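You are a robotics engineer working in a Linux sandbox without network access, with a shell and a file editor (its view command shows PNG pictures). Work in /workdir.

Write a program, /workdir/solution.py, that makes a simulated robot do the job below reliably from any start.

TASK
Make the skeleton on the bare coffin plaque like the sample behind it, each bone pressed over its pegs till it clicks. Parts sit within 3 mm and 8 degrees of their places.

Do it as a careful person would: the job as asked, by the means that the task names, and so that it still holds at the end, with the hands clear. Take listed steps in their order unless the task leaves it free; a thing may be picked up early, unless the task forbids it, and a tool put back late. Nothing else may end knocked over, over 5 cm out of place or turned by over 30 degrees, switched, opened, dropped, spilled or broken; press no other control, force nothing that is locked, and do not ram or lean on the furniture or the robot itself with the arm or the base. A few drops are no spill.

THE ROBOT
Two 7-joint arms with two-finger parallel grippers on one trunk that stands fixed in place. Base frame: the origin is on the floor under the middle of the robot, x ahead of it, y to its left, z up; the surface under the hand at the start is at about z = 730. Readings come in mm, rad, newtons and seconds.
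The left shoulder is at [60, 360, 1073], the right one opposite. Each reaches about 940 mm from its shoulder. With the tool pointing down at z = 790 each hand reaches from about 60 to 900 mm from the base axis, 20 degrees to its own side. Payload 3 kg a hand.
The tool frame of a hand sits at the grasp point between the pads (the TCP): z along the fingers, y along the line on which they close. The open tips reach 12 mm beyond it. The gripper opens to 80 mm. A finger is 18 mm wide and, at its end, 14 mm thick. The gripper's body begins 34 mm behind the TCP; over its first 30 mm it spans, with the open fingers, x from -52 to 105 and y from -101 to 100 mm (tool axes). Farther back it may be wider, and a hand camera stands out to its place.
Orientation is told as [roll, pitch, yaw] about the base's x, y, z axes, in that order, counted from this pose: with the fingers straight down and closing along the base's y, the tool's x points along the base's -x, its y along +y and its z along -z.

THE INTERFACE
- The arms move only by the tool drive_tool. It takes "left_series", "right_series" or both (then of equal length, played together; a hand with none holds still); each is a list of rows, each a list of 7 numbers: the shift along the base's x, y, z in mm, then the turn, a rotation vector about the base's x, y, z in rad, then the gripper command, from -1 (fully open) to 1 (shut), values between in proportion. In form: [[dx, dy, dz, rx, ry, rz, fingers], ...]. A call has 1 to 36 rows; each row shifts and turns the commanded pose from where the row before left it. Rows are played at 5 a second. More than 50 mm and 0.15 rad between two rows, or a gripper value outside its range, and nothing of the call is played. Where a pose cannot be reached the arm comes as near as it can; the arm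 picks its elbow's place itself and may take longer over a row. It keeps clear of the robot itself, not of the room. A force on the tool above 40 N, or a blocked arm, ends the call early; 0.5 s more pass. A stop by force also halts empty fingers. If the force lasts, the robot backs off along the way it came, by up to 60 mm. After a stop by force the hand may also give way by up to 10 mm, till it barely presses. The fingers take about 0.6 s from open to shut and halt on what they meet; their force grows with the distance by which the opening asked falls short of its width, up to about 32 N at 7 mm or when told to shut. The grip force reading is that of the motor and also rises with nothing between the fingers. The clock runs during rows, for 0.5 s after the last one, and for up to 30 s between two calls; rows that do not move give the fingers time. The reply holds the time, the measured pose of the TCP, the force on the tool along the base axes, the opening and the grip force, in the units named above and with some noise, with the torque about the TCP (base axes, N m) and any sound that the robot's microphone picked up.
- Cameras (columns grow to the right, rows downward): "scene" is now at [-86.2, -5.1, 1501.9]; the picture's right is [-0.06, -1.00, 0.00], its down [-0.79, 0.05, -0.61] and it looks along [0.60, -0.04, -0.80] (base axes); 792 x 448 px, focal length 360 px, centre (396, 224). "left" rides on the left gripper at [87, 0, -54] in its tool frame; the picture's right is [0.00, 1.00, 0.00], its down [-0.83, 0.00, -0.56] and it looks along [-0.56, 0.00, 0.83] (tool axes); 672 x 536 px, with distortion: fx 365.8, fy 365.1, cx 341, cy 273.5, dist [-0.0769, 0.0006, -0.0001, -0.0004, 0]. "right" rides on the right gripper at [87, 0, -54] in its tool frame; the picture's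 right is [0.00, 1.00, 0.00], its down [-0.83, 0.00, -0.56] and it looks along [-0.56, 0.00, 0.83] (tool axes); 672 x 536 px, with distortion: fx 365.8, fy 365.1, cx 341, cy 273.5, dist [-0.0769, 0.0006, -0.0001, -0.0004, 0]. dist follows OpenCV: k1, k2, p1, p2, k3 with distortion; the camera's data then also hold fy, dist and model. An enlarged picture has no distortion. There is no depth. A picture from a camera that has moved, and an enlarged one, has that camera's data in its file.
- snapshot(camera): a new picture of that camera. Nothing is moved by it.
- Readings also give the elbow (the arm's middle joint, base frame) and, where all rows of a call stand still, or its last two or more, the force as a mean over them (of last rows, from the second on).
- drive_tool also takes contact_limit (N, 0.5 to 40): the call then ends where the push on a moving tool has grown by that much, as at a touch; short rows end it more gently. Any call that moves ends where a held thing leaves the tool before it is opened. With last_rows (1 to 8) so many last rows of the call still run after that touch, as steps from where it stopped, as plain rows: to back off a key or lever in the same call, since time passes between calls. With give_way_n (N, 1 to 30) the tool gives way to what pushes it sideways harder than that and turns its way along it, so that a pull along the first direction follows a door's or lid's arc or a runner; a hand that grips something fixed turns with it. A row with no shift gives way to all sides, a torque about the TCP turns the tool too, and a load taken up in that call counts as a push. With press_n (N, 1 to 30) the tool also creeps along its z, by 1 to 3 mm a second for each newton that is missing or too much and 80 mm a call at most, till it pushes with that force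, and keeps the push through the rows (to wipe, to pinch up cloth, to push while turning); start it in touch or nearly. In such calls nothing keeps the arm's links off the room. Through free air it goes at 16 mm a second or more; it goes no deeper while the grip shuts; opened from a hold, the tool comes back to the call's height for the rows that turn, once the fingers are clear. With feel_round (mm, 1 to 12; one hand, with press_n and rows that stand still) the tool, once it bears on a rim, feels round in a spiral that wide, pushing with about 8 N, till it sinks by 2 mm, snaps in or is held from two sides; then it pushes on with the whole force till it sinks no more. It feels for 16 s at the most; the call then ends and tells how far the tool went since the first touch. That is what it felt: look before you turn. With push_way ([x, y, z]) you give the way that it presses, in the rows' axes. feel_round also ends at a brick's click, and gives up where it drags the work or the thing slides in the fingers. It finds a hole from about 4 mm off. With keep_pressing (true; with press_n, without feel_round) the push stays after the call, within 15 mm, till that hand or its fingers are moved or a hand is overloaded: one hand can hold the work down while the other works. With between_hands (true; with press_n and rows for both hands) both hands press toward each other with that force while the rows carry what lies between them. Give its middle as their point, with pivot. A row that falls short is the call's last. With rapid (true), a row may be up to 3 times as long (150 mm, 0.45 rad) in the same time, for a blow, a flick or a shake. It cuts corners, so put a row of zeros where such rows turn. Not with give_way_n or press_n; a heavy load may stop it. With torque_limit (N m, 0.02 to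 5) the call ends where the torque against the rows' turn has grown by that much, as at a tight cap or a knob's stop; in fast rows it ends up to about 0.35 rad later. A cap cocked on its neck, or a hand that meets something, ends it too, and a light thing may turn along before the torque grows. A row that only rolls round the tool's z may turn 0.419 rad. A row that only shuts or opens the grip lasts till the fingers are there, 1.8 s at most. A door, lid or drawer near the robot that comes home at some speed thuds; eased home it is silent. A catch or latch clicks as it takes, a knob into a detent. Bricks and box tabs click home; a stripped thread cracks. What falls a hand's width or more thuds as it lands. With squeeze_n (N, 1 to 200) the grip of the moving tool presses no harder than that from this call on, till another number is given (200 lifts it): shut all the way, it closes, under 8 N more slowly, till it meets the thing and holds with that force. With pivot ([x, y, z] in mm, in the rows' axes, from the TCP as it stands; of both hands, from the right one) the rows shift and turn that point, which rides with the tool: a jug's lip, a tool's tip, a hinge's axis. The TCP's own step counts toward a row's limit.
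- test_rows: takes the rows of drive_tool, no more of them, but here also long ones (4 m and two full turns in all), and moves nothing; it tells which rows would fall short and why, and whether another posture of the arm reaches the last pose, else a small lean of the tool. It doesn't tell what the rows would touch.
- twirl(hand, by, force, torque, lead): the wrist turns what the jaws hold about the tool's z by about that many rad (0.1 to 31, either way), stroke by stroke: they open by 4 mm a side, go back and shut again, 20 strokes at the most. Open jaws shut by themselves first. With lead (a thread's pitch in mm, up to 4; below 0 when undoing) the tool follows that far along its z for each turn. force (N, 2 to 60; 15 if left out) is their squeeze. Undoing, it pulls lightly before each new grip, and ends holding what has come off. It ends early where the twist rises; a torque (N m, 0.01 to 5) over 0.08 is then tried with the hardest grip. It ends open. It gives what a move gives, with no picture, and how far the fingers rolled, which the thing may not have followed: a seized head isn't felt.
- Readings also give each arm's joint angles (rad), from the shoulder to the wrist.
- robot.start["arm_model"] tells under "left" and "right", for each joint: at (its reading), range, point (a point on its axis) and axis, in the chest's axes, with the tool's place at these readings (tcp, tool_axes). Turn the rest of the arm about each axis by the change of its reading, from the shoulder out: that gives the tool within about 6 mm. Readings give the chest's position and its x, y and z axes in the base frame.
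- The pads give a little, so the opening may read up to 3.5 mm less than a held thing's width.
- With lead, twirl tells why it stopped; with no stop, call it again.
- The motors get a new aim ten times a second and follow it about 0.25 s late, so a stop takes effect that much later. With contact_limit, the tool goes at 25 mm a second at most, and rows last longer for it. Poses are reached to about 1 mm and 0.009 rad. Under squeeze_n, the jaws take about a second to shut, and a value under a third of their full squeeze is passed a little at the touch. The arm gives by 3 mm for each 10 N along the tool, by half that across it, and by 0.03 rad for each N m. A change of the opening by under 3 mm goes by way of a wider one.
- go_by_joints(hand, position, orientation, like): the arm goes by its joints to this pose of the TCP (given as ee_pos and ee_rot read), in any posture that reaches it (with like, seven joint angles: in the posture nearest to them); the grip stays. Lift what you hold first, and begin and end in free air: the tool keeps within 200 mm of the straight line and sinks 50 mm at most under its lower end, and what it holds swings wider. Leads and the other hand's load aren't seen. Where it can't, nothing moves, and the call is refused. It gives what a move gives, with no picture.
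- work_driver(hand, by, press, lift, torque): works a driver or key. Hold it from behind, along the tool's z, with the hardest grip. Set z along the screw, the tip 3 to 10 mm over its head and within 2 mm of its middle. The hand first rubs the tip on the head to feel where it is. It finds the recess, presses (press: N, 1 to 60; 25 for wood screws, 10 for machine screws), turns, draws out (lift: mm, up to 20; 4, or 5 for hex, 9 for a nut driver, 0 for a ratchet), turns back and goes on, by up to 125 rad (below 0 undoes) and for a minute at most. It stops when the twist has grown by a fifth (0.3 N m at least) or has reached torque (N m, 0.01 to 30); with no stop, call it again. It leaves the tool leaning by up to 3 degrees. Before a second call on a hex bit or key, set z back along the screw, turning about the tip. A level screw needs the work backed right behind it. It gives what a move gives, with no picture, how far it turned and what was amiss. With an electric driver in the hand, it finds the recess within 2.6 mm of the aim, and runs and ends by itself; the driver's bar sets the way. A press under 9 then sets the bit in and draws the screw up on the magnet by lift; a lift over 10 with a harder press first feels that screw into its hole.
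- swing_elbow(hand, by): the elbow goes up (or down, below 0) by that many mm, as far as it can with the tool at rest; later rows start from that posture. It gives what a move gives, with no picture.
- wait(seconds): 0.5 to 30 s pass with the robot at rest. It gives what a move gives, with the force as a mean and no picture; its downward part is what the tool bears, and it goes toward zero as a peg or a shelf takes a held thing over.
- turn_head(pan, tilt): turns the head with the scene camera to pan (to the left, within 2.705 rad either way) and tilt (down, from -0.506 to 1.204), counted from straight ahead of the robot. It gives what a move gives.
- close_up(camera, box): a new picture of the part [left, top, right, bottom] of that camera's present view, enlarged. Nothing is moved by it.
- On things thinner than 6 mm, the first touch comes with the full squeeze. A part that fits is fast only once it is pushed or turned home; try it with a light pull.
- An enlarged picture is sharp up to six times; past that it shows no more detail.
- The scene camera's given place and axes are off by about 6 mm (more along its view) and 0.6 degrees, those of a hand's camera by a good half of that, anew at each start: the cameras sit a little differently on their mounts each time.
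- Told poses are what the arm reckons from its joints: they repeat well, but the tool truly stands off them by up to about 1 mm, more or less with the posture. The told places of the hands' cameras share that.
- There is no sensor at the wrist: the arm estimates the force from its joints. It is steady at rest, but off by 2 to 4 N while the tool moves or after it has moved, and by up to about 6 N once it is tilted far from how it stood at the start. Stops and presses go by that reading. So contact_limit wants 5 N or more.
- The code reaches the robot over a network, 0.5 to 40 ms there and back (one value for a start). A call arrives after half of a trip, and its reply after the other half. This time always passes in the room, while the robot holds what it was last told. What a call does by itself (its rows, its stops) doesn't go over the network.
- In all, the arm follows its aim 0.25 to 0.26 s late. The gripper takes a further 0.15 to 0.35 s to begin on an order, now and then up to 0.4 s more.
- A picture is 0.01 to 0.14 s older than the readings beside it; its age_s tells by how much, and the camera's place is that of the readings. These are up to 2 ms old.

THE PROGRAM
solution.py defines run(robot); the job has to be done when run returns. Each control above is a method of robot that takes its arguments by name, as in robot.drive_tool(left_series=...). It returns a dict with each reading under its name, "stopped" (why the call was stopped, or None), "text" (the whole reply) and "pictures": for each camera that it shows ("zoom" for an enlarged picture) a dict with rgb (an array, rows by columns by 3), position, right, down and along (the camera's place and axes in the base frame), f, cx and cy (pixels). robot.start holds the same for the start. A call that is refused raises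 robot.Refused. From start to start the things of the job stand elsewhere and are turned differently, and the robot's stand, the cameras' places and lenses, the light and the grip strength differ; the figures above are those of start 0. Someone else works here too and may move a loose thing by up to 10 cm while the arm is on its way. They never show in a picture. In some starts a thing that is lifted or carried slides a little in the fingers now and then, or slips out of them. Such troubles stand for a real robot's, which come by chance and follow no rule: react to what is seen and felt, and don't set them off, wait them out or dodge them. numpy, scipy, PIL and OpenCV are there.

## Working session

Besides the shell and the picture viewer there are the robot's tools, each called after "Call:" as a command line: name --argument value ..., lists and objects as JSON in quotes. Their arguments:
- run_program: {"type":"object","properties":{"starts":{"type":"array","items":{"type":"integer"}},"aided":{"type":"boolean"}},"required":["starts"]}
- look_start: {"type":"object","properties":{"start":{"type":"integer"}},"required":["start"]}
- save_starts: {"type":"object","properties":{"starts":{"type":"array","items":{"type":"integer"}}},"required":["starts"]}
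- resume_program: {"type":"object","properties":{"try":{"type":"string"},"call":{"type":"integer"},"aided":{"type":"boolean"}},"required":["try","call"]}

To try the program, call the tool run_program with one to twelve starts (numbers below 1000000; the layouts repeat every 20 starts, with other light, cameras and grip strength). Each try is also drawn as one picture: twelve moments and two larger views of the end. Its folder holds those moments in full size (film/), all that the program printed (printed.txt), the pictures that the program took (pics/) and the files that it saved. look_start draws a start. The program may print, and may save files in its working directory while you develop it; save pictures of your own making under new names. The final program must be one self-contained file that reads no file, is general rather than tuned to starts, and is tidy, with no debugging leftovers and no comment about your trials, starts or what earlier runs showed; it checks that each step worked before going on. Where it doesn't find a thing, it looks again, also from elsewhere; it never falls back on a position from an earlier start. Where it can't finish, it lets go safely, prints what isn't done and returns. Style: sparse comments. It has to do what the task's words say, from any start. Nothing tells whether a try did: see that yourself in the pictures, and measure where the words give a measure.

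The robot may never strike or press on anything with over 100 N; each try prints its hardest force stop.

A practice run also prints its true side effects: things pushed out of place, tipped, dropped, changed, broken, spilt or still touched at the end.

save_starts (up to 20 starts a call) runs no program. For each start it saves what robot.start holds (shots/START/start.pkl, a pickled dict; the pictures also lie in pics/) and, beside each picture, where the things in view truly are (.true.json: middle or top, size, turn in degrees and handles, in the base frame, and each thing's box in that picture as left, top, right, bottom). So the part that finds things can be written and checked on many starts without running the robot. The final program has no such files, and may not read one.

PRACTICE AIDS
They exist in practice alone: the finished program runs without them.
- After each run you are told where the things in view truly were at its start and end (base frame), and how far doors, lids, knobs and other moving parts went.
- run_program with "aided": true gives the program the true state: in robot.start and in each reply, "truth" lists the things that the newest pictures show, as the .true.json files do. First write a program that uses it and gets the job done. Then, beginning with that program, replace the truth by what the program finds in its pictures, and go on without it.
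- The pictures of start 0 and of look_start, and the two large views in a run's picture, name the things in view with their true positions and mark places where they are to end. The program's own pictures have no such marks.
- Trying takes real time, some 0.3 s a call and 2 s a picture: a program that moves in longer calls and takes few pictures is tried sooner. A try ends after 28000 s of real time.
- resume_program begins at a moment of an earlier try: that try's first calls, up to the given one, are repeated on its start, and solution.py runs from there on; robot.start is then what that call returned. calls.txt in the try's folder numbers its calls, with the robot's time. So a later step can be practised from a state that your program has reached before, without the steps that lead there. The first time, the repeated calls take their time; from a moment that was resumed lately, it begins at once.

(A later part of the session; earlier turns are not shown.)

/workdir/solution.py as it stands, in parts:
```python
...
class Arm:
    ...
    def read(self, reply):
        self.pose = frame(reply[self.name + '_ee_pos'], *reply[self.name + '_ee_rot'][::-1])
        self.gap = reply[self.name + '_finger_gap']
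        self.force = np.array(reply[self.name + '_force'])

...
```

```bash
cd /workdir; for d in runs/030_*; do f=$d/log.txt; echo "${d#runs/030_} trackmin $(grep 'fit track_plaque' $f | awk '{print $6}' | sort -n | head -1) heldmin $(grep 'fit view_held' $f | sed 's/.*#[0-9]* //' | awk '{print $1}' | sort -n | head -1) left $(grep -c 'left the tool' $f) pickF $(grep -c 'pick False' $f) abort $(grep -c ABORT $f) trav $(grep -c 'travel FAILED' $f) exam $(grep -c EXAMINE $f) pressF $(grep PRESSED $f | grep -c False) at $(grep -c '   at \[' $f) snaps $(grep -c "heard: snap" $f) Fmax $(grep '   at \[' $f | sed 's/.*F \[//; s/\]//' | awk '{print $3}' | sort -n | tail -1)"; done; grep -E 'left the tool|pick False|ABORT|EXAMINE|tilt|pop|thud' runs/030_start14[129]/log.txt | cut -c1-190 | sed 's/runs.030_start//; s/the commanded pose is now the measured one//'
```

```text
start135 trackmin 0.82 heldmin 0.82 left 0 pickF 0 abort 0 trav 0 exam 0 pressF 0 at 41 snaps 13 Fmax 10.9
start140 trackmin 0.84 heldmin 0.70 left 0 pickF 0 abort 0 trav 0 exam 0 pressF 0 at 41 snaps 13 Fmax 9.3
start141 trackmin 0.82 heldmin 0.77 left 0 pickF 0 abort 0 trav 0 exam 0 pressF 0 at 39 snaps 13 Fmax 8.4
start142 trackmin 0.84 heldmin 0.69 left 1 pickF 1 abort 1 trav 1 exam 2 pressF 1 at 39 snaps 13 Fmax 9.1
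start143 trackmin 0.83 heldmin 0.60 left 1 pickF 0 abort 0 trav 0 exam 0 pressF 0 at 39 snaps 13 Fmax 8.3
start144 trackmin 0.89 heldmin 0.25 left 1 pickF 1 abort 1 trav 0 exam 0 pressF 0 at 39 snaps 13 Fmax 9.3
start145 trackmin 0.77 heldmin 0.62 left 0 pickF 0 abort 0 trav 0 exam 1 pressF 0 at 39 snaps 13 Fmax 11.7
start146 trackmin 0.89 heldmin 0.46 left 1 pickF 0 abort 1 trav 1 exam 1 pressF 0 at 39 snaps 13 Fmax 7.7
start147 trackmin 0.87 heldmin 0.79 left 0 pickF 0 abort 0 trav 0 exam 0 pressF 0 at 39 snaps 13 Fmax 5.9
start148 trackmin 0.76 heldmin 0.38 left 0 pickF 0 abort 0 trav 0 exam 0 pressF 0 at 39 snaps 13 Fmax 10.
start149 trackmin 0.86 heldmin 0.76 left 0 pickF 0 abort 0 trav 0 exam 1 pressF 0 at 39 snaps 13 Fmax 6.6
start153 trackmin 0.76 heldmin 0.67 left 1 pickF 0 abort 0 trav 0 exam 0 pressF 0 at 39 snaps 13 Fmax 9.4
142/log.txt: 136.6    !! left stopped in row 8 (left hand): the held thing left the tool;  [568.8 143.2 788.6] [ 1.8 -0.3  0.5] 0.0
142/log.txt: 140.2   ABORT
142/log.txt: 216.9   EXAMINE rib cage [541.13 181.   744.5 ] #35 (array([542., 184., 756.]), 'tilt 0', np.False_) []
142/log.txt: 216.9 PLAN rib cage [542. 184. 751.  86.] 0.9 ('left', (-2, 0, 56, 0), 1, 15) tilt 0->0 [540. 210.  90.]
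142/log.txt: 271.1   EXAMINE rib cage [538.6  209.23 744.5 ] #43 (array([539., 210., 751.]), 'tilt 14', np.False_) []
142/log.txt: 271.1 PLAN rib cage [539. 209. 746.  90.] 1.9 ('left', (-2, 0, 56, 0), 1, 15) tilt 14->1 [720. 210.  90.]
142/log.txt: 430.4   pick False gap 0.0 of 14.0
149/log.txt: 562.2   EXAMINE forearm bone [710.28 250.9  745.2 ] #94 (array([710., 251., 745.]), 'tilt 0', True) []
```

```bash
cd /workdir; for s in 145 149; do grep -B8 -A3 EXAMINE runs/030_start$s/log.txt | cut -c1-150; echo; done; grep -B3 -A6 'fit view_held .* 0\.[34][0-9] ' runs/030_start148/log.txt | cut -c1-140; grep -h 'bones \[' runs/030_*/log.txt | grep -o "('" | wc -l
```

```text
 441.0 -- call 342
 441.0 PLAN left forearm bone [670.  99. 739. -10.] 2.0 ('left', (0, 0, 12, 0), 0, 22)  seat
 446.8       fit sight forearm bone #81 0.92 350 [-0.19  0.1  -0.   -0.   -0.   -0.  ]
 458.8       fit examine forearm bone #82 0.94 1397 [-0.82  1.23  0.17  9.44  0.57  0.35]
 458.8       fit examine forearm bone #82 0.94 1397 [-0.08 -1.24 -0.42 -7.71 -0.87 -0.8 ]
 458.8       fit examine forearm bone #82 0.94 1398 [ 0.34  2.61 -0.1  19.05 -1.65  1.18]
 458.8       fit examine forearm bone #82 0.94 1397 [-0.29  0.16  1.5  -0.95 -2.55  0.76]
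 458.8       fit examine forearm bone #82 0.91 782 [-0.84  1.74  1.59 27.08 -0.43  0.4 ]
 458.8   EXAMINE forearm bone [660.23 101.11 744.9 ] #85 (array([660., 101., 745.]), 'tilt 0', True) []
 458.8    sight FALSE
 458.8 -- call 357
 458.8 PLAN left forearm bone [670.  99. 739. -10.] 2.0 ('left', (0, 0, 12, 0), 0, 22)  seat

 544.4 -- call 401
 544.4 PLAN left forearm bone [720. 251. 739.  -9.] 1.5 ('left', (0, 0, 12, 0), 0, 22)  seat
 550.2       fit sight forearm bone #90 0.89 350 [-0.05 -0.13  0.    0.   -0.    0.02]
 562.2       fit examine forearm bone #91 0.89 1400 [ 0.57  0.77 -0.86  4.26 -0.34  1.  ]
 562.2       fit examine forearm bone #91 0.89 1400 [-0.14  0.26  0.24  5.35  0.64 -0.78]
 562.2       fit examine forearm bone #91 0.89 1400 [ -0.22  -1.98  -0.51 -14.82   0.15  -1.3 ]
 562.2       fit examine forearm bone #91 0.89 1400 [-0.95 -0.59 -0.5  -7.15  3.21  0.47]
 562.2       fit examine forearm bone #91 0.89 1401 [ 0.12  1.92  0.87 16.35 -1.1  -0.81]
 562.2   EXAMINE forearm bone [710.28 250.9  745.2 ] #94 (array([710., 251., 745.]), 'tilt 0', True) []
 562.2    sight FALSE
 562.2 -- call 416
 562.2 PLAN left forearm bone [719. 249. 740. -10.] 1.5 ('left', (0, 0, 12, 0), 0, 22)  seat

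 109.7       fit sight rib cage #18 0.81 714 [ 0.35  0.05  0.01 -0.   -0.    0.12]
 115.4       fit view_held rib cage #19 0.95 681 [-0.19 -0.1   0.13 -0.56  0.21  0.1 ]
 116.9   pick True gap 54.6 of 56.0
 121.3       fit view_held rib cage #20 0.40 682 [ 2.57  0.52  0.37  0.01 -0.06 -0.52]
 121.3       fit track_plaque plaque #20 0.99 393 [ 0.54  0.11  0.57 -0.    0.08  0.01]
 122.9       fit view_held rib cage #21 0.97 662 [ 0.08 -0.08  0.3  -0.06 -0.14 -0.05]
 122.9       fit track_plaque plaque #21 0.98 327 [-0.03  0.09  0.57 -0.05  0.05  0.03]
 124.1      at [-0.04  0.23 10.36] [ 0.15 -0.2  -0.1 ] F [-2.2  0.4  0.7]
 126.2      at [-0.24 -0.07  3.06] [-0.3  0.2  0. ] F [-1.5  0.3 -0.3]
 126.2    !! drive_tool ['heard: snap'] call 86
--
 131.8 -- call 89
 131.8 PLAN skull [ 563. -266.  740.  -65.] 0.7 ('right', (3, 0, 42, 0), 1, 30)  seat
 139.6       fit sight skull #23 0.97 402 [ 0.07 -0.02 -0.    0.   -0.    0.03]
 145.5       fit view_held skull #24 0.96 376 [-0.64  0.41  0.06 -0.05 -0.08  0.03]
 147.0   pick True gap 40.5 of 41.8
 150.6       fit view_held skull #25 0.38 376 [ 1.99  0.67 -0.28 -0.02 -0.82  2.55]
 150.6       fit track_plaque plaque #25 0.95 271 [-0.94  0.35 -0.01  0.03 -0.    0.  ]
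 152.1       fit view_held skull #26 0.93 376 [ 0.16  0.07 -0.07  0.01 -0.16  0.1 ]
 152.1       fit track_plaque plaque #26 0.95 216 [-0.37 -0.23  0.1   0.02  0.    0.05]
 153.3      at [-0.14  0.31  9.89] [ 0.08 -0.12 -0.26] F [ 0.  -0.3 -2.8]
 155.4      at [0.06 0.31 3.09] [-0.11 -0.23  0.09] F [-0.8 -0.7 -2. ]
 155.4    !! drive_tool ['heard: snap'] call 109
--
 167.6       fit sight hip bone #28 0.98 229 [ 0.41 -0.    0.    0.   -0.   -0.03]
 173.9       fit view_held hip bone #29 0.94 210 [ 0.2   0.96  0.01  0.12  0.12 -0.11]
 175.4   pick True gap 50.6 of 51.8
 178.6       fit view_held hip bone #30 0.83 210 [-0.24  0.35  0.42  0.05  0.38  0.09]
 178.6       fit track_plaque plaque #30 0.90 640 [ 0.75 -0.1   0.51  0.05 -0.09 -0.1 ]
 180.0       fit view_held hip bone #31 0.85 209 [-0.6   0.2   0.03  0.06  0.34  0.03]
 180.0       fit track_plaque plaque #31 0.92 587 [-0.19  0.22  0.37  0.05 -0.13 -0.  ]
 181.2      at [-0.08  0.07  9.69] [ 0.13 -0.06 -0.  ] F [ 0.2  0.5 -1.4]
 183.3      at [0.32 0.27 3.49] [ 0.13 -0.06 -0.  ] F [ 0.3 -1.3 -3.1]
 183.3    !! drive_tool ['heard: snap'] call 130
 185.0      at [-0.08  0.27 -0.01] [0.   0.05 0.06] F [-0.8  1.2  1.6]
 188.8       fit track_plaque plaque #32 0.97 656 [ 0.01  0.05  0.42  0.04 -0.07  0.01]
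--
 197.1       fit sight thigh bone #33 0.88 206 [ 0.15 -0.02  0.01  0.   -0.    0.03]
 203.1       fit view_held thigh bone #34 0.86 140 [-0.32  0.91  0.17 -0.01 -0.37 -0.63]
 204.7   pick True gap 11.0 of 12.2
 206.4       fit view_held thigh bone #35 0.85 144 [-0.03  0.14  0.49  0.02  0.19 -0.09]
 206.4       fit track_plaque plaque #35 0.96 385 [ 0.96 -0.12  0.53 -0.    0.06  0.09]
 207.8       fit view_held thigh bone #36 0.89 130 [-0.17 -0.42  0.05  0.08  0.27  0.01]
 207.8       fit track_plaque plaque #36 0.98 316 [ 0.06  0.04  0.35 -0.01  0.07 -0.01]
 209.0      at [ 0.33 -0.08 10.42] [ 0.12  0.18 -0.19] F [-2.4 -0.5  1.3]
 211.1      at [-0.17 -0.18  2.92] [-0.08 -0.22  0.06] F [-0.6 -0.6  0.6]
 211.1    !! drive_tool ['heard: snap'] call 153
--
 283.0       fit sight upper arm bone #48 0.93 160 [ 0.11  0.01 -0.    0.   -0.    0.09]
 288.5       fit view_held upper arm bone #49 0.94 94 [-0.85  1.07 -0.04 -0.02 -0.07  0.48]
 290.0   pick True gap 9.0 of 10.4
 291.8       fit view_held upper arm bone #50 0.90 105 [ 0.86  0.48 -0.12 -0.06 -0.23 -1.5 ]
 291.8       fit track_plaque plaque #50 0.96 627 [-1.31  0.49 -0.23  0.07 -0.23 -0.11]
 293.2       fit view_held upper arm bone #51 0.87 104 [ 0.05  0.11 -0.05 -0.07 -0.18 -0.39]
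 293.2       fit track_plaque plaque #51 0.97 550 [-0.03 -0.19 -0.16  0.03 -0.17  0.02]
 294.2      at [-0.18  0.38 10.35] [0.16 0.02 0.  ] F [ 0.   0.3 -1.2]
 296.3      at [0.02 0.58 3.65] [ 0.11  0.25 -0.1 ] F [ 2.5  1.1 -0.1]
 296.3    !! drive_tool ['heard: snap'] call 222
--
 326.5   pick True gap 11.0 of 12.2
 329.8       fit view_held forearm bone #56 0.75 279 [ 0.02  0.55  0.79 -0.05 -0.61  0.73]
 329.8       fit track_plaque plaque #56 0.91 459 [ 1.26 -0.44  0.17 -0.06  0.03  0.08]
 331.4       fit view_held forearm bone #57 0.78 286 [ 0.37  0.48  0.39 -0.06 -0.38  0.03]
 331.4       fit track_plaque plaque #57 0.91 395 [ 0.29  0.26  0.29 -0.04  0.05 -0.  ]
 332.6      at [-0.1  -0.12  9.29] [0.1  0.02 0.21] F [-0.8 -0.8  0.7]
 334.7      at [-0.2   0.28  2.89] [ 0.1  -0.09  0.21] F [-0.4  0.3  1.4]
 334.7    !! drive_tool ['heard: snap'] call 249
 336.4      at [0.   0.28 0.39] [ 0.3  -0.15  0.36] F [-4.8  2.1  6.4]
 340.3       fit track_plaque plaque #58 0.94 553 [-0.12 -0.44  0.47 -0.04  0.07  0.06]
--
 343.7       fit sight thigh bone #59 0.97 204 [-0.06  0.01 -0.   -0.    0.   -0.02]
 350.0       fit view_held thigh bone #60 0.91 177 [ 0.62 -0.86 -0.1   0.02  0.01 -0.38]
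 351.6   pick True gap 62.9 of 63.6
 352.8       fit view_held thigh bone #61 0.88 177 [ 0.16 -0.02 -0.3   0.18  0.36 -0.3 ]
 359.0 -- call 269
 359.0 PLAN left thigh bone [659. 389. 740.  30.] 0.0 ('left', (0, 0, 12, 0), 0, 30)  seat
 362.5       fit sight thigh bone #62 0.86 206 [ 0.2   0.1   0.01 -0.   -0.   -0.06]
 368.4       fit view_held thigh bone #63 0.84 131 [-0.13  0.45  0.22 -0.04 -0.43  0.31]
 370.0   pick True gap 11.0 of 12.2
 372.8       fit view_held thigh bone #64 0.81 137 [-0.    0.36 -0.03 -0.06  0.42  0.03]
 372.8       fit track_plaque plaque #64 0.89 561 [ 0.1   0.11  0.18 -0.14  0.06 -0.02]
 374.1       fit view_held thigh bone #65 0.78 133 [-0.24 -0.22  0.07 -0.01  0.04 -0.21]
 374.1       fit track_plaque plaque #65 0.91 506 [-0.22  0.15  0.21 -0.14  0.05 -0.  ]
 375.4      at [-0.05 -0.24  9.97] [-0.07  0.09 -0.12] F [-1.7 -1.1  0.4]
 377.5      at [-0.25 -0.04  2.67] [-0.07  0.09 -0.12] F [-1.1 -1.1  0.6]
 377.5    !! drive_tool ['heard: snap'] call 287
--
 387.1       fit sight foot bone #67 0.81 212 [ 0.26  0.08  0.   -0.    0.    0.02]
 392.8       fit view_held foot bone #68 0.80 182 [-0.16 -0.09  0.03 -0.   -0.03  1.66]
 394.3   pick True gap 12.8 of 14.0
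 398.3       fit view_held foot bone #69 0.81 182 [-0.    0.75  0.43 -0.06  0.88  0.34]
 398.3       fit track_plaque plaque #69 0.91 326 [ 0.2  -0.09  0.34 -0.01  0.03  0.03]
 399.7       fit view_held foot bone #70 0.76 183 [-0.03 -0.1   0.32 -0.01  0.35 -0.04]
 399.7       fit track_plaque plaque #70 0.92 299 [ 0.   -0.16  0.31  0.04  0.05 -0.05]
 400.9      at [ 1.1  -0.08 10.19] [-0.08  0.23 -0.06] F [-1.2  0.5  1. ]
 403.0      at [-0.2   0.22  2.69] [ 0.27 -0.17  0.14] F [-0.6 -0.7  0.9]
 403.0    !! drive_tool ['heard: snap'] call 308
 404.7      at [-0.2   0.12 -0.21] [0.21 0.12 0.14] F [-2.4  1.3  6.6]
 408.6       fit track_plaque plaque #71 0.92 274 [ 0.05 -0.11  0.46  0.01  0.06  0.04]
--
 430.5 -- call 332
 430.5 PLAN left upper arm bone [550. 245. 739.  15.] 1.5 ('left', (0, 0, 10, 0), 0, 22)  seat
 432.4       fit sight upper arm bone #77 0.94 160 [ 0.17  0.01  0.   -0.   -0.    0.02]
 438.4       fit view_held upper arm bone #78 0.82 87 [ 1.45  0.36  0.12 -0.   -0.06  0.4 ]
 439.9   pick True gap 8.8 of 10.4
 442.1       fit view_held upper arm bone #79 0.91 87 [-0.32  0.27  0.17  0.02  0.42  0.05]
 442.1       fit track_plaque plaque #79 0.94 679 [ 0.19  0.37  0.59 -0.08  0.06 -0.03]
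 443.6       fit view_held upper arm bone #80 0.90 88 [-0.25  0.15  0.23  0.01  0.03  0.01]
 443.6       fit track_plaque plaque #80 0.95 601 [-0.21  0.16  0.54 -0.05  0.02  0.01]
 444.8      at [ 0.17 -0.25 10.55] [ 0.17 -0.14 -0.22] F [-1.2 -0.5  0.6]
 447.1      at [-0.53  0.15  2.45] [ 0.03 -0.15  0.26] F [-0.9 -0.3  1.2]
 447.1    !! drive_tool ['heard: snap'] call 350
159
```

```bash
cd /workdir && cat dev/build.sh && sh dev/build.sh final && wc solution.py && python -c "import ast;ast.parse(open('solution.py').read())" && grep -n -i -E "open\(|pickle|truth|imwrite|dbg|debug|TODO|trial|start [0-9]" solution.py
```

```text
cd /workdir
if [ "$1" = final ]; then cat dev/p1.py dev/p2.py dev/p3.py > solution.py; else cat dev/p1.py dev/p2.py dev/p3.py dev/dbg.py $1 > solution.py; fi
cat dev/p1.py dev/p2.py dev/p3.py > dev/sol.py; python3 -c "import ast;ast.parse(open('solution.py').read())"
 1432  8810 75469 solution.py
495:        trials = poses @ twist(random.normal(size=(len(poses), 6)) * [5, 5, 5, .4, .4, .4] * step)
496:        values = worth(trials)
497:        poses[values > scores] = trials[values > scores]
```

```bash
cd /workdir && sed -n 1,420p solution.py
```

```text
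"""Builds the skeleton on the coffin plaque, guided by the two hand cameras.

Lengths are in mm. A bone's frame lies on its underside midway between its holes, the plaque's in
the middle of its face; x points to the head. The hand's frame sits at the TCP, with z up the hand,
y along the closing line and the camera on the -x side.
"""
import re
from collections import namedtuple
from contextlib import suppress
from itertools import combinations, product

import cv2
import numpy as np
from scipy.ndimage import gaussian_filter, gaussian_filter1d, map_coordinates, maximum_filter
from scipy.optimize import least_squares
from scipy.spatial.transform import Rotation

DEG = np.pi / 180
UP = np.array([0.0, 0.0, 1.0])
TABLE = 730.0
BOARD, PLATE, PEG, THICK = 9.0, 8.0, 8.0, 11.0
HOLE_RADIUS, PEG_RADIUS, PEG_SHOULDER = 2.85, 2.5, 7.3
BORDER = [(-158.5, 50.5), (83.9, 78.0), (157.9, 39.6)]
BORDER_WIDTH = 2.9
SAMPLE_RISE = 60 * DEG
TIP_GAP = 3.2
CARRY = 32.0
HOVER = 60.0


# ---------------------------------------------------------------- geometry

def frame(position=(0, 0, 0), yaw=0.0, pitch=0.0, roll=0.0):
    pose = np.eye(4)
    pose[:3, :3] = Rotation.from_euler('xyz', [roll, pitch, yaw]).as_matrix()
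    pose[:3, 3] = position
    return pose


def twist(six):
    pose = np.zeros(six.shape[:-1] + (1, 1)) + np.eye(4)
    pose[..., :3, :3] = Rotation.from_rotvec(six[..., 3:]).as_matrix()
    pose[..., :3, 3] = six[..., :3]
    return pose


def untwist(pose):
    return np.r_[pose[:3, 3], Rotation.from_matrix(pose[:3, :3]).as_rotvec()]


def inverse(pose):
    return np.linalg.inv(pose)


def apply(pose, points):
    return np.asarray(points, float) @ pose[:3, :3].T + pose[:3, 3]


def apply_each(poses, points):
    return points @ np.swapaxes(poses[..., :3, :3], -1, -2) + poses[..., None, :3, 3]


def shifted(pose, x=0.0, y=0.0, z=0.0):
    moved = pose.copy()
    moved[..., :3, 3] += (x, y, z)
    return moved


def heading(pose):
    return np.arctan2(pose[1, 0], pose[0, 0])


def tilt(pose):
    return np.arccos(np.clip(pose[2, 2], -1, 1))


def apart(a, b):
    return np.linalg.norm(a[:2, 3] - b[:2, 3])


def unit(vector):
    return vector / (np.linalg.norm(vector, axis=-1, keepdims=True) + 1e-12)


def dot(a, b):
    return (a * b).sum(-1)


def wrap(angle):
    return (angle + np.pi) % (2 * np.pi) - np.pi


def at_height(points, z):
    points = np.asarray(points, float)
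    return np.concatenate([points[..., :2], np.full(points.shape[:-1] + (1,), float(z))], -1)


def lattice(*axes):
    return np.stack(np.meshgrid(*axes, indexing='ij'), -1).astype(float)


def circle(count):
    turn = np.arange(count) * 2 * np.pi / count
    return np.c_[np.cos(turn), np.sin(turn)]


def disc(radius):
    return cv2.getStructuringElement(cv2.MORPH_ELLIPSE, (2 * int(radius) + 1,) * 2)


# ---------------------------------------------------------------- the kit

def flat_edges(points, normals, channel='tone'):
    normals = at_height(normals, 0)
    return points, np.cross(UP, normals), normals, channel


# The fingers close through (x, 0), along y after a turn and a roll in degrees. lift keeps them
# higher; back draws them back as they lean, so that they fit a narrow waist.
Grip = namedtuple('Grip', 'x turn width roll lift back', defaults=(0, 0, 0))
REVERSE = frame((0, 0, THICK), roll=np.pi)


class Kind:
    """A kind of bone. Shapes are given for y >= 0 and mirrored. The grips in seat_grips leave room
    for the fingers on the plaque."""
    SCALE, HALF = 10, 450

    def __init__(self, name, hole, body, marks=(), eye=0.0, seat_grips=(), other_grips=(), reversible=False):
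        self.name, self.reversible = name, reversible
        self.holes = np.array([hole, np.negative(hole)], float)
        self.spot = eye or HOLE_RADIUS
        self.mask = (cv2.GaussianBlur(self.draw(body).astype(np.float32), (0, 0), 5) > .5).astype(np.uint8)
        self.rim, self.rim_normals = self.trace(self.mask, 10)
        dark = self.draw([('oval', x, y, self.spot, self.spot) for x, y in self.holes] + list(marks))
        self.marks, outward = self.trace(dark, 7)
        self.mark_normals = -outward
        bores = self.draw([('oval', x, y, HOLE_RADIUS + 0.5, HOLE_RADIUS + 0.5) for x, y in self.holes])
        self.ink = self.points_in(dark > bores, 0.3, 0.5, THICK)
        self.blank = self.points_in(self.mask > dark, 1.2, 1.0, THICK)
        self.corners = np.vstack([self.rim, at_height(self.rim, THICK)])
        self.middle = (self.corners.min(0) + self.corners.max(0)) / 2
        inset = (self.rim - self.rim_normals)[::4]
        self.body = np.vstack([at_height(inset, 1), at_height(inset, THICK - 1), self.points_in(self.mask, 2, 3, THICK / 2)])
        self.seat_grips = list(seat_grips)
        self.grips = self.seat_grips + list(other_grips)
        self.face_grip = Grip(self.middle[0], 0, THICK, roll=90, back=5.5)

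    def draw(self, shapes):
        image = np.zeros((2 * self.HALF + 1,) * 2, np.uint8)
        for shape, *size in shapes:
            if shape == 'bar':
                points = [(size[0], 0), (size[0], size[2]), (size[1], size[2]), (size[1], 0)]
            elif shape == 'oval':
                points = circle(90) * size[2:] + size[:2]
            else:
                points = size[1:] if shape == 'line' else size
            pixels = np.round((np.array(points)[:, ::-1] * self.SCALE + self.HALF) * 16).astype(np.int32)
            if shape == 'line':
                cv2.polylines(image, [pixels], False, 1, round(size[0] * self.SCALE), shift=4)
            else:
                cv2.fillPoly(image, [pixels], 1, shift=4)
        return image | image[:, ::-1]

    def trace(self, mask, step):
        contours = cv2.findContours(mask, cv2.RETR_EXTERNAL, cv2.CHAIN_APPROX_NONE)[0]
        cells = np.vstack([c[::step, 0, ::-1] for c in contours])
        slopes = np.gradient(cv2.GaussianBlur(mask.astype(np.float32), (0, 0), 3))
        normals = -np.stack([s[cells[:, 0], cells[:, 1]] for s in slopes], 1)
        normals /= np.linalg.norm(normals, axis=1, keepdims=True) + 1e-9
        return at_height((cells - self.HALF) / self.SCALE, 0), at_height(normals, 0)

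    def points_in(self, mask, inset, pitch, z):
        step = round(pitch * self.SCALE)
        cells = np.argwhere(cv2.erode(mask.astype(np.uint8), disc(inset * self.SCALE))[::step, ::step]) * step
        return at_height((cells - self.HALF) / self.SCALE, z)

    def bottom(self, pose):
        return apply(pose, self.corners)[:, 2].min()

    def rests(self, hold):
        """For each lean of the hand at release, in whole degrees: the bone's tilt once it has rolled
        to rest, how far it has to roll, and how high its middle then is."""
        leans = np.arange(360)
        ups = (twist(np.outer(leans * DEG, [0, 0, 0, 0, 1, 0])) @ inverse(hold))[:, 2, :3]
        height = ((self.middle - self.corners) @ ups.T).max(0)
        downhill = np.argmin([np.roll(height, 1), height, np.roll(height, -1)], 0) - 1
        rest = leans
        for _ in range(120):
            rest = rest + downhill[rest % 360]
        return np.arccos(np.clip(ups[rest % 360, 2], -1, 1)) / DEG, np.abs(rest - leans), height[rest % 360]

    def contains(self, points, margin=0.0):
        cells = np.clip(np.round(points[..., :2] * self.SCALE + self.HALF).astype(int), 0, 2 * self.HALF)
        return (self.mask[cells[..., 0], cells[..., 1]] > 0) & (np.abs(points[..., 2] - THICK / 2) < THICK / 2 + margin)

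    def edges(self, eye):
        """The edges seen from eye: points, tangents, the way to the darker side, and the colour channel."""
        facing = dot(eye - self.rim, self.rim_normals) > 0
        slope = unit(eye - self.middle)[2]
        parts = []
        for z, cap, in_view in ((THICK - 0.4, UP, eye[2] > THICK), (0.3, -UP, eye[2] < 0)):
            normals = self.rim_normals[facing != in_view]
            parts.append((at_height(self.rim[facing != in_view], z), np.cross(UP, normals), normals + cap))
        turning = (facing != np.roll(facing, 1)) & (abs(slope) < 0.7)
        for z in np.arange(1.5, THICK - 1):
            parts.append((at_height(self.rim[turning], z), np.tile(UP, (turning.sum(), 1)), self.rim_normals[turning]))
        points, tangents, outward = map(np.vstack, zip(*parts))
        rays = (points + 0.5 * outward)[:, None] + unit(eye - points)[:, None] * np.geomspace(2, 40, 7)[:, None]
        seen = ~self.contains(rays, -0.5).any(1)
        groups = [(points[seen], tangents[seen], outward[seen], 'tone')]
        if slope > 0.3:
            groups.append(flat_edges(at_height(self.marks, THICK), self.mark_normals))
        elif slope < -0.3:
            groups += [flat_edges(at_height(hole + HOLE_RADIUS * circle(24), 0), -circle(24)) for hole in self.holes]
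        return groups


def limb(name, hole, half_width, knob, marks=(), lift=0.0):
    x, y, radius = knob
    body = [('bar', -x, x, half_width), ('oval', x, y, radius, radius), ('oval', -x, y, radius, radius)]
    return Kind(name, (hole, 0), body, marks, seat_grips=[Grip(0, 0, 2 * half_width, lift=lift, back=5.5)],
                other_grips=[Grip(0, 90, 2 * (x + radius))], reversible=True)


SKULL = Kind('skull', (0, 9), [('oval', 3, 0, 18, 21), ('bar', -26.8, -10, 11.9)],
             [('poly', (-6.5, 0), (-13, 3), (-13, 0)), ('line', .9, (-21, 0), (-21, 9.6)),
              ('line', .9, (-17.4, 2), (-24.6, 2)), ('line', .9, (-17.4, 6), (-24.6, 6))],
             eye=6.3, seat_grips=[Grip(3, turn, 41.8) for turn in (0, 18, -18)], other_grips=[Grip(-3, 90, 47.8)])
RIBS = Kind('rib cage', (19, 0),
            [('poly', (27, 0), (27, 6), (23.7, 9), (24.8, 20), (17.6, 27), (-1.8, 28), (-19.7, 20),
              (-17.3, 7), (-26.9, 7), (-26.9, 0))],
            [('line', 2.8, (16, 5), (15.5, 13), (12, 22)), ('line', 2.8, (8, 5), (7.5, 14), (4, 24)),
             ('line', 2.8, (0, 5), (-.5, 14), (-4, 23)), ('line', 2.8, (-8, 5), (-8.5, 12), (-12, 19))],
            seat_grips=[Grip(-1.5, 0, 56)], other_grips=[Grip(0, 90, 54), Grip(5.4, 24, 58), Grip(5.4, -24, 58)])
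HIP = Kind('hip bone', (0, 13), [('oval', 1.8, 12.7, 11.8, 13.1), ('oval', -4.2, 0, 10, 16)], [('oval', -6.2, 0, 3.3, 2.45)],
           eye=5.0, seat_grips=[Grip(2, 0, 51.8)], other_grips=[Grip(0, 90, 27.5)])
UPPER_ARM = limb('upper arm bone', 14.6, 5.2, (15.6, 3.5, 5.8), lift=1.2)
THIGH = limb('thigh bone', 24.2, 6.1, (25, 4.1, 6.8))
SHIN = limb('shin bone', 18.8, 6.5, (19.7, 3.6, 6.1), [('oval', 0, 0, 11.1, 1.45)])
FOREARM = Kind('forearm bone', (16, 0),
               [('bar', -17, 17, 6.1), ('oval', 17, 3.4, 5.8, 5.8), ('oval', -17, 3.4, 5.8, 5.8),
                ('oval', -29.5, 0, 12.2, 11)],
               [('oval', 0, 0, 9.1, 1.45), ('line', 1.2, (-28.7, 0), (-40, 0)), ('line', 1.2, (-28.7, 5), (-38, 5.7))],
               seat_grips=[Grip(0, 0, 12.2, back=5.5)], other_grips=[Grip(-9.5, 90, 64.5)])
FOOT = Kind('foot bone', (5.5, 0), [('poly', (11.9, 0), (11.9, 7), (1.5, 7), (-10.5, 12), (-18.6, 11), (-18.6, 0))],
            [('line', 1.2, (-12.9, 2.1), (-17, 2.3)), ('line', 1.2, (-12.9, 6.2), (-17, 6.6))],
            seat_grips=[Grip(9.5, 0, 14, back=5.5)], other_grips=[Grip(-3.4, 90, 30.5)])
KINDS = [SKULL, RIBS, HIP, UPPER_ARM, THIGH, SHIN, FOREARM, FOOT]


class Seat:
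    def __init__(self, kind, x, y=0.0):
        self.kind, self.pose = kind, frame((x, y, 0))
        self.name = ('left ' if y > 0 else 'right ' if y < 0 else '') + kind.name


# In the order of work: wide bones before their neighbours, and feet before shins, for the fingers' sake.
SEATS = [Seat(RIBS, 71.7), Seat(SKULL, 129.7), Seat(HIP, 27.7)] + [
    Seat(kind, x, side * y) for side in (-1, 1) for kind, x, y in
    [(THIGH, -22.5, 19), (FOOT, -124.4, 19), (SHIN, -83.4, 19), (UPPER_ARM, 72.6, 56), (FOREARM, 24.5, 56)]]
CORNERS = at_height(BORDER + [(x, -y) for x, y in BORDER[::-1]], 0)


def within_border(points, margin):
    inward = np.cross(UP, unit(np.roll(CORNERS, 1, 0) - CORNERS))
    return (dot(points[:, None] - CORNERS, inward * np.sign(dot(-CORNERS, inward))[:, None]) > -margin).all(1)


class Plaque:
    """The plaque's edges: its orange border, the bare pegs' tops and the bones on the filled seats."""

    def __init__(self, filled=(), covered=None):
        self.filled, self.covered = list(filled), covered

    def edges(self, eye):
        points, normals = [], []
        for a, b in zip(CORNERS, np.roll(CORNERS, 1, 0)):
            along, length = unit(b - a), np.linalg.norm(b - a)
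            for normal in np.cross(along, [[0, 0, 1], [0, 0, -1]]):
                line = a + np.arange(4, length - 3, 3)[:, None] * along + normal * BORDER_WIDTH / 2
                points.append(line)
                normals.append(np.tile(normal, (len(line), 1)))
        groups = [flat_edges(np.vstack(points), np.vstack(normals), 'orange')]
        ring = at_height(circle(12), 0)
        for seat in SEATS:
            place = seat.pose[:3, 3]
            if seat in self.filled:
                groups += [(p[::3] + place, t[::3], n[::3], c) for p, t, n, c in seat.kind.edges(eye - place)]
            elif seat is not self.covered:
                tops = at_height(seat.kind.holes, PEG_SHOULDER) + place
                groups += [flat_edges(top + ring * PEG_RADIUS, ring) for top in tops]
        return groups


# ---------------------------------------------------------------- seeing

class Picture:
    """An undistorted picture of a hand camera, with the hand's pose and opening."""

    def __init__(self, data, arm):
        self.rgb = cv2.GaussianBlur(data['rgb'].astype(np.float32), (0, 0), 0.7)
        self.f, self.centre = data['f'], np.array([data['cx'], data['cy']])
        self.told = np.eye(4)
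        self.told[:3, :3] = Rotation.from_matrix(np.c_[data['right'], data['down'], data['along']]).as_matrix()
        self.told[:3, 3] = data['position']
        self.camera = self.told @ arm.mount
        self.hand, self.gap = arm.pose, arm.gap
        red, blue = self.rgb[..., 0], self.rgb[..., 2]
        self.channels = {'tone': 2 * np.log(red + 12) - np.log(blue + 12),
                         'orange': 1.5 * (red - blue) / (red + blue + 40)}

    @property
    def eye(self):
        return self.camera[:3, 3]

    def project(self, points):
        local = apply(inverse(self.camera), points)
        return local[..., :2] / np.maximum(local[..., 2:], 1e-3) * self.f + self.centre

    def shows(self, points):
        """Which points are inside the picture and not behind a finger."""
        pixels = self.project(points)
        seen = ((pixels > 4) & (pixels < np.array(self.rgb.shape[1::-1]) - 5)).all(-1)
        for side, (low, high, inner, outer) in product((1, -1), [(-12.5, 9, -.3, 15), (9, 45, 4, 27)]):
            box = lattice([-10.5, 10.5], side * (self.gap / 2 + np.array([inner, outer])), [low, high]).reshape(-1, 3)
            hull = cv2.convexHull(self.project(apply(self.hand, box)).astype(np.float32))[:, 0]
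            behind = np.ones(seen.shape, bool)
            for a, step in zip(hull, np.roll(hull, -1, 0) - hull):
                behind &= step[0] * (pixels[..., 1] - a[1]) > step[1] * (pixels[..., 0] - a[0])
            seen &= ~behind
        return seen

    def warp(self, image, points):
        return cv2.remap(image, np.clip(self.project(points), -9, 9999).astype(np.float32), None,
                         cv2.INTER_LINEAR, borderMode=cv2.BORDER_REPLICATE)

    def find_edges(self, model, pose, reach):
        """For each visible edge point of the model: how the six pose changes move it along its
        normal, how far off the picture shows it, how clear that edge is, and the size of a pixel."""
        eye = apply(inverse(pose), self.eye)
        groups = model.edges(eye)
        points, tangents, outward = (np.vstack([g[i] for g in groups]) for i in range(3))
        channel = np.repeat([g[3] for g in groups], [len(g[0]) for g in groups])
        seen = self.shows(apply(pose, points))
        points, channel, sight = points[seen], channel[seen], points[seen] - eye
        normals = unit(np.cross(tangents[seen], sight))
        normals *= np.sign(dot(normals, outward[seen]))[:, None]
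        pixel = np.linalg.norm(sight, axis=1) / self.f
        step = np.maximum(reach, 2.5 * pixel) / 15
        offsets = np.arange(-17, 18) * step[:, None]
        pixels = self.project(apply(pose, points[:, None] + offsets[..., None] * normals[:, None]))
        profile = np.zeros(offsets.shape)
        for name, image in self.channels.items():
            chosen = pixels[channel == name]
            profile[channel == name] = map_coordinates(image, [chosen[..., 1], chosen[..., 0]], order=1, mode='nearest')
        fall = -gaussian_filter1d(profile, 1.2, order=1, mode='nearest')
        peaks = (fall[:, 2:-2] > fall[:, 1:-3]) & (fall[:, 2:-2] >= fall[:, 3:-1])
        best = (fall[:, 2:-2] * peaks * (1 - .5 * np.abs(np.linspace(-1, 1, 31)))).argmax(1) + 2
        before, top, after = (fall[np.arange(len(fall)), best + i] for i in (-1, 0, 1))
        off = (best - 17 + np.clip((after - before) / (2 * (2 * top - before - after) + 1e-9), -.5, .5)) * step
        clarity = np.clip(top * np.maximum(pixel / step, 3) / 0.05 - 0.3, 0, 1) * peaks.any(1)
        return np.c_[normals, np.cross(points, normals)], off, clarity, pixel


class Fit:
    """A model's pose fitted to pictures. spread is the trust in the guess, in mm and degrees, in
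    the model's frame; score is the share of its visible edges that the pictures bear out."""

    def __init__(self, pictures, model, guess, spread, reach=3.0):
        prior = np.diag(1 / (np.array(spread) * [1, 1, 1, DEG, DEG, DEG]) ** 2)
        self.pose, self.score, self.count = guess, 0.0, 0
        for search in (reach, reach, reach / 2, 1.2, 0.8, 0.8):
            slopes, off, clarity, pixel = map(np.concatenate, zip(*[
                picture.find_edges(model, self.pose, search) for picture in pictures]))
            self.count = len(off)
            if self.count < 25:
                self.score = 0.0
                return
            noise = np.hypot(0.12, 0.35 * pixel)
            drift, change = untwist(inverse(guess) @ self.pose), np.zeros(6)
            for tolerance in np.geomspace(search / 1.5, search / 5, 5):
                miss = (off - slopes @ change) / np.maximum(tolerance, noise)
                weight = clarity / (1 + miss ** 2) ** 2 / noise ** 2 / 4
                information = slopes.T @ (slopes * weight[:, None]) + prior
                change = np.linalg.solve(information, slopes.T @ (weight * off) - prior @ drift)
            self.pose = self.pose @ twist(change)
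            self.score = np.mean(clarity * (np.abs(off - slopes @ change) < 2.4 * noise))


def match_border(picture, plane, half, turns):
    """The best match of the plaque's border within half (x, y) of a plane's origin: score and pose."""
    xs, ys = (np.arange(-h - 180, h + 181, 3.0) for h in half)
    points = apply(plane, at_height(lattice(xs, ys), 0))
    lines = cv2.morphologyEx(picture.channels['orange'], cv2.MORPH_TOPHAT, disc(7))
    lines = cv2.dilate(np.clip(lines / 0.4 - 0.3, 0, 1), disc(1))
    flat = cv2.GaussianBlur(picture.warp(lines, points) * picture.shows(points), (0, 0), 1.2)
    best = (-1.0, plane)
    for turn in turns:
        template = np.zeros((121, 121), np.float32)
        corners = apply(frame(yaw=turn), CORNERS)[:, 1::-1] / 3 + 60
        cv2.polylines(template, [np.round(corners).astype(np.int32)], True, 1.0)
        _, score, _, (j, i) = cv2.minMaxLoc(cv2.matchTemplate(flat, template / template.sum(), cv2.TM_CCORR))
        if score > best[0]:
            best = (score, plane @ frame((xs[i + 60], ys[j + 60], 0), turn))
    return best


def fit_mount(views, plaque, slack):
    """The camera's mounting error and the plaque's pose that suit the views best, and the miss that is left.
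    A view is the camera's told pose, points of the plaque, and where it saw them. slack: doubt of the height."""
    def misses(x):
        parts = []
        for told, points, seen in views:
            model = apply(inverse(told @ twist(x[:6])) @ frame(x[6:9], x[9]), points)
            parts.append((model * seen[:, 2:] / model[:, 2:] - seen).ravel() / np.sqrt(len(points)))
        return np.concatenate(parts)

    x = least_squares(lambda x: np.r_[misses(x) / 0.25, x[:3] / 5, x[3:6] / 0.006, (x[8] - plaque[2, 3]) / slack],
                      np.r_[np.zeros(6), plaque[:3, 3], heading(plaque)]).x
```

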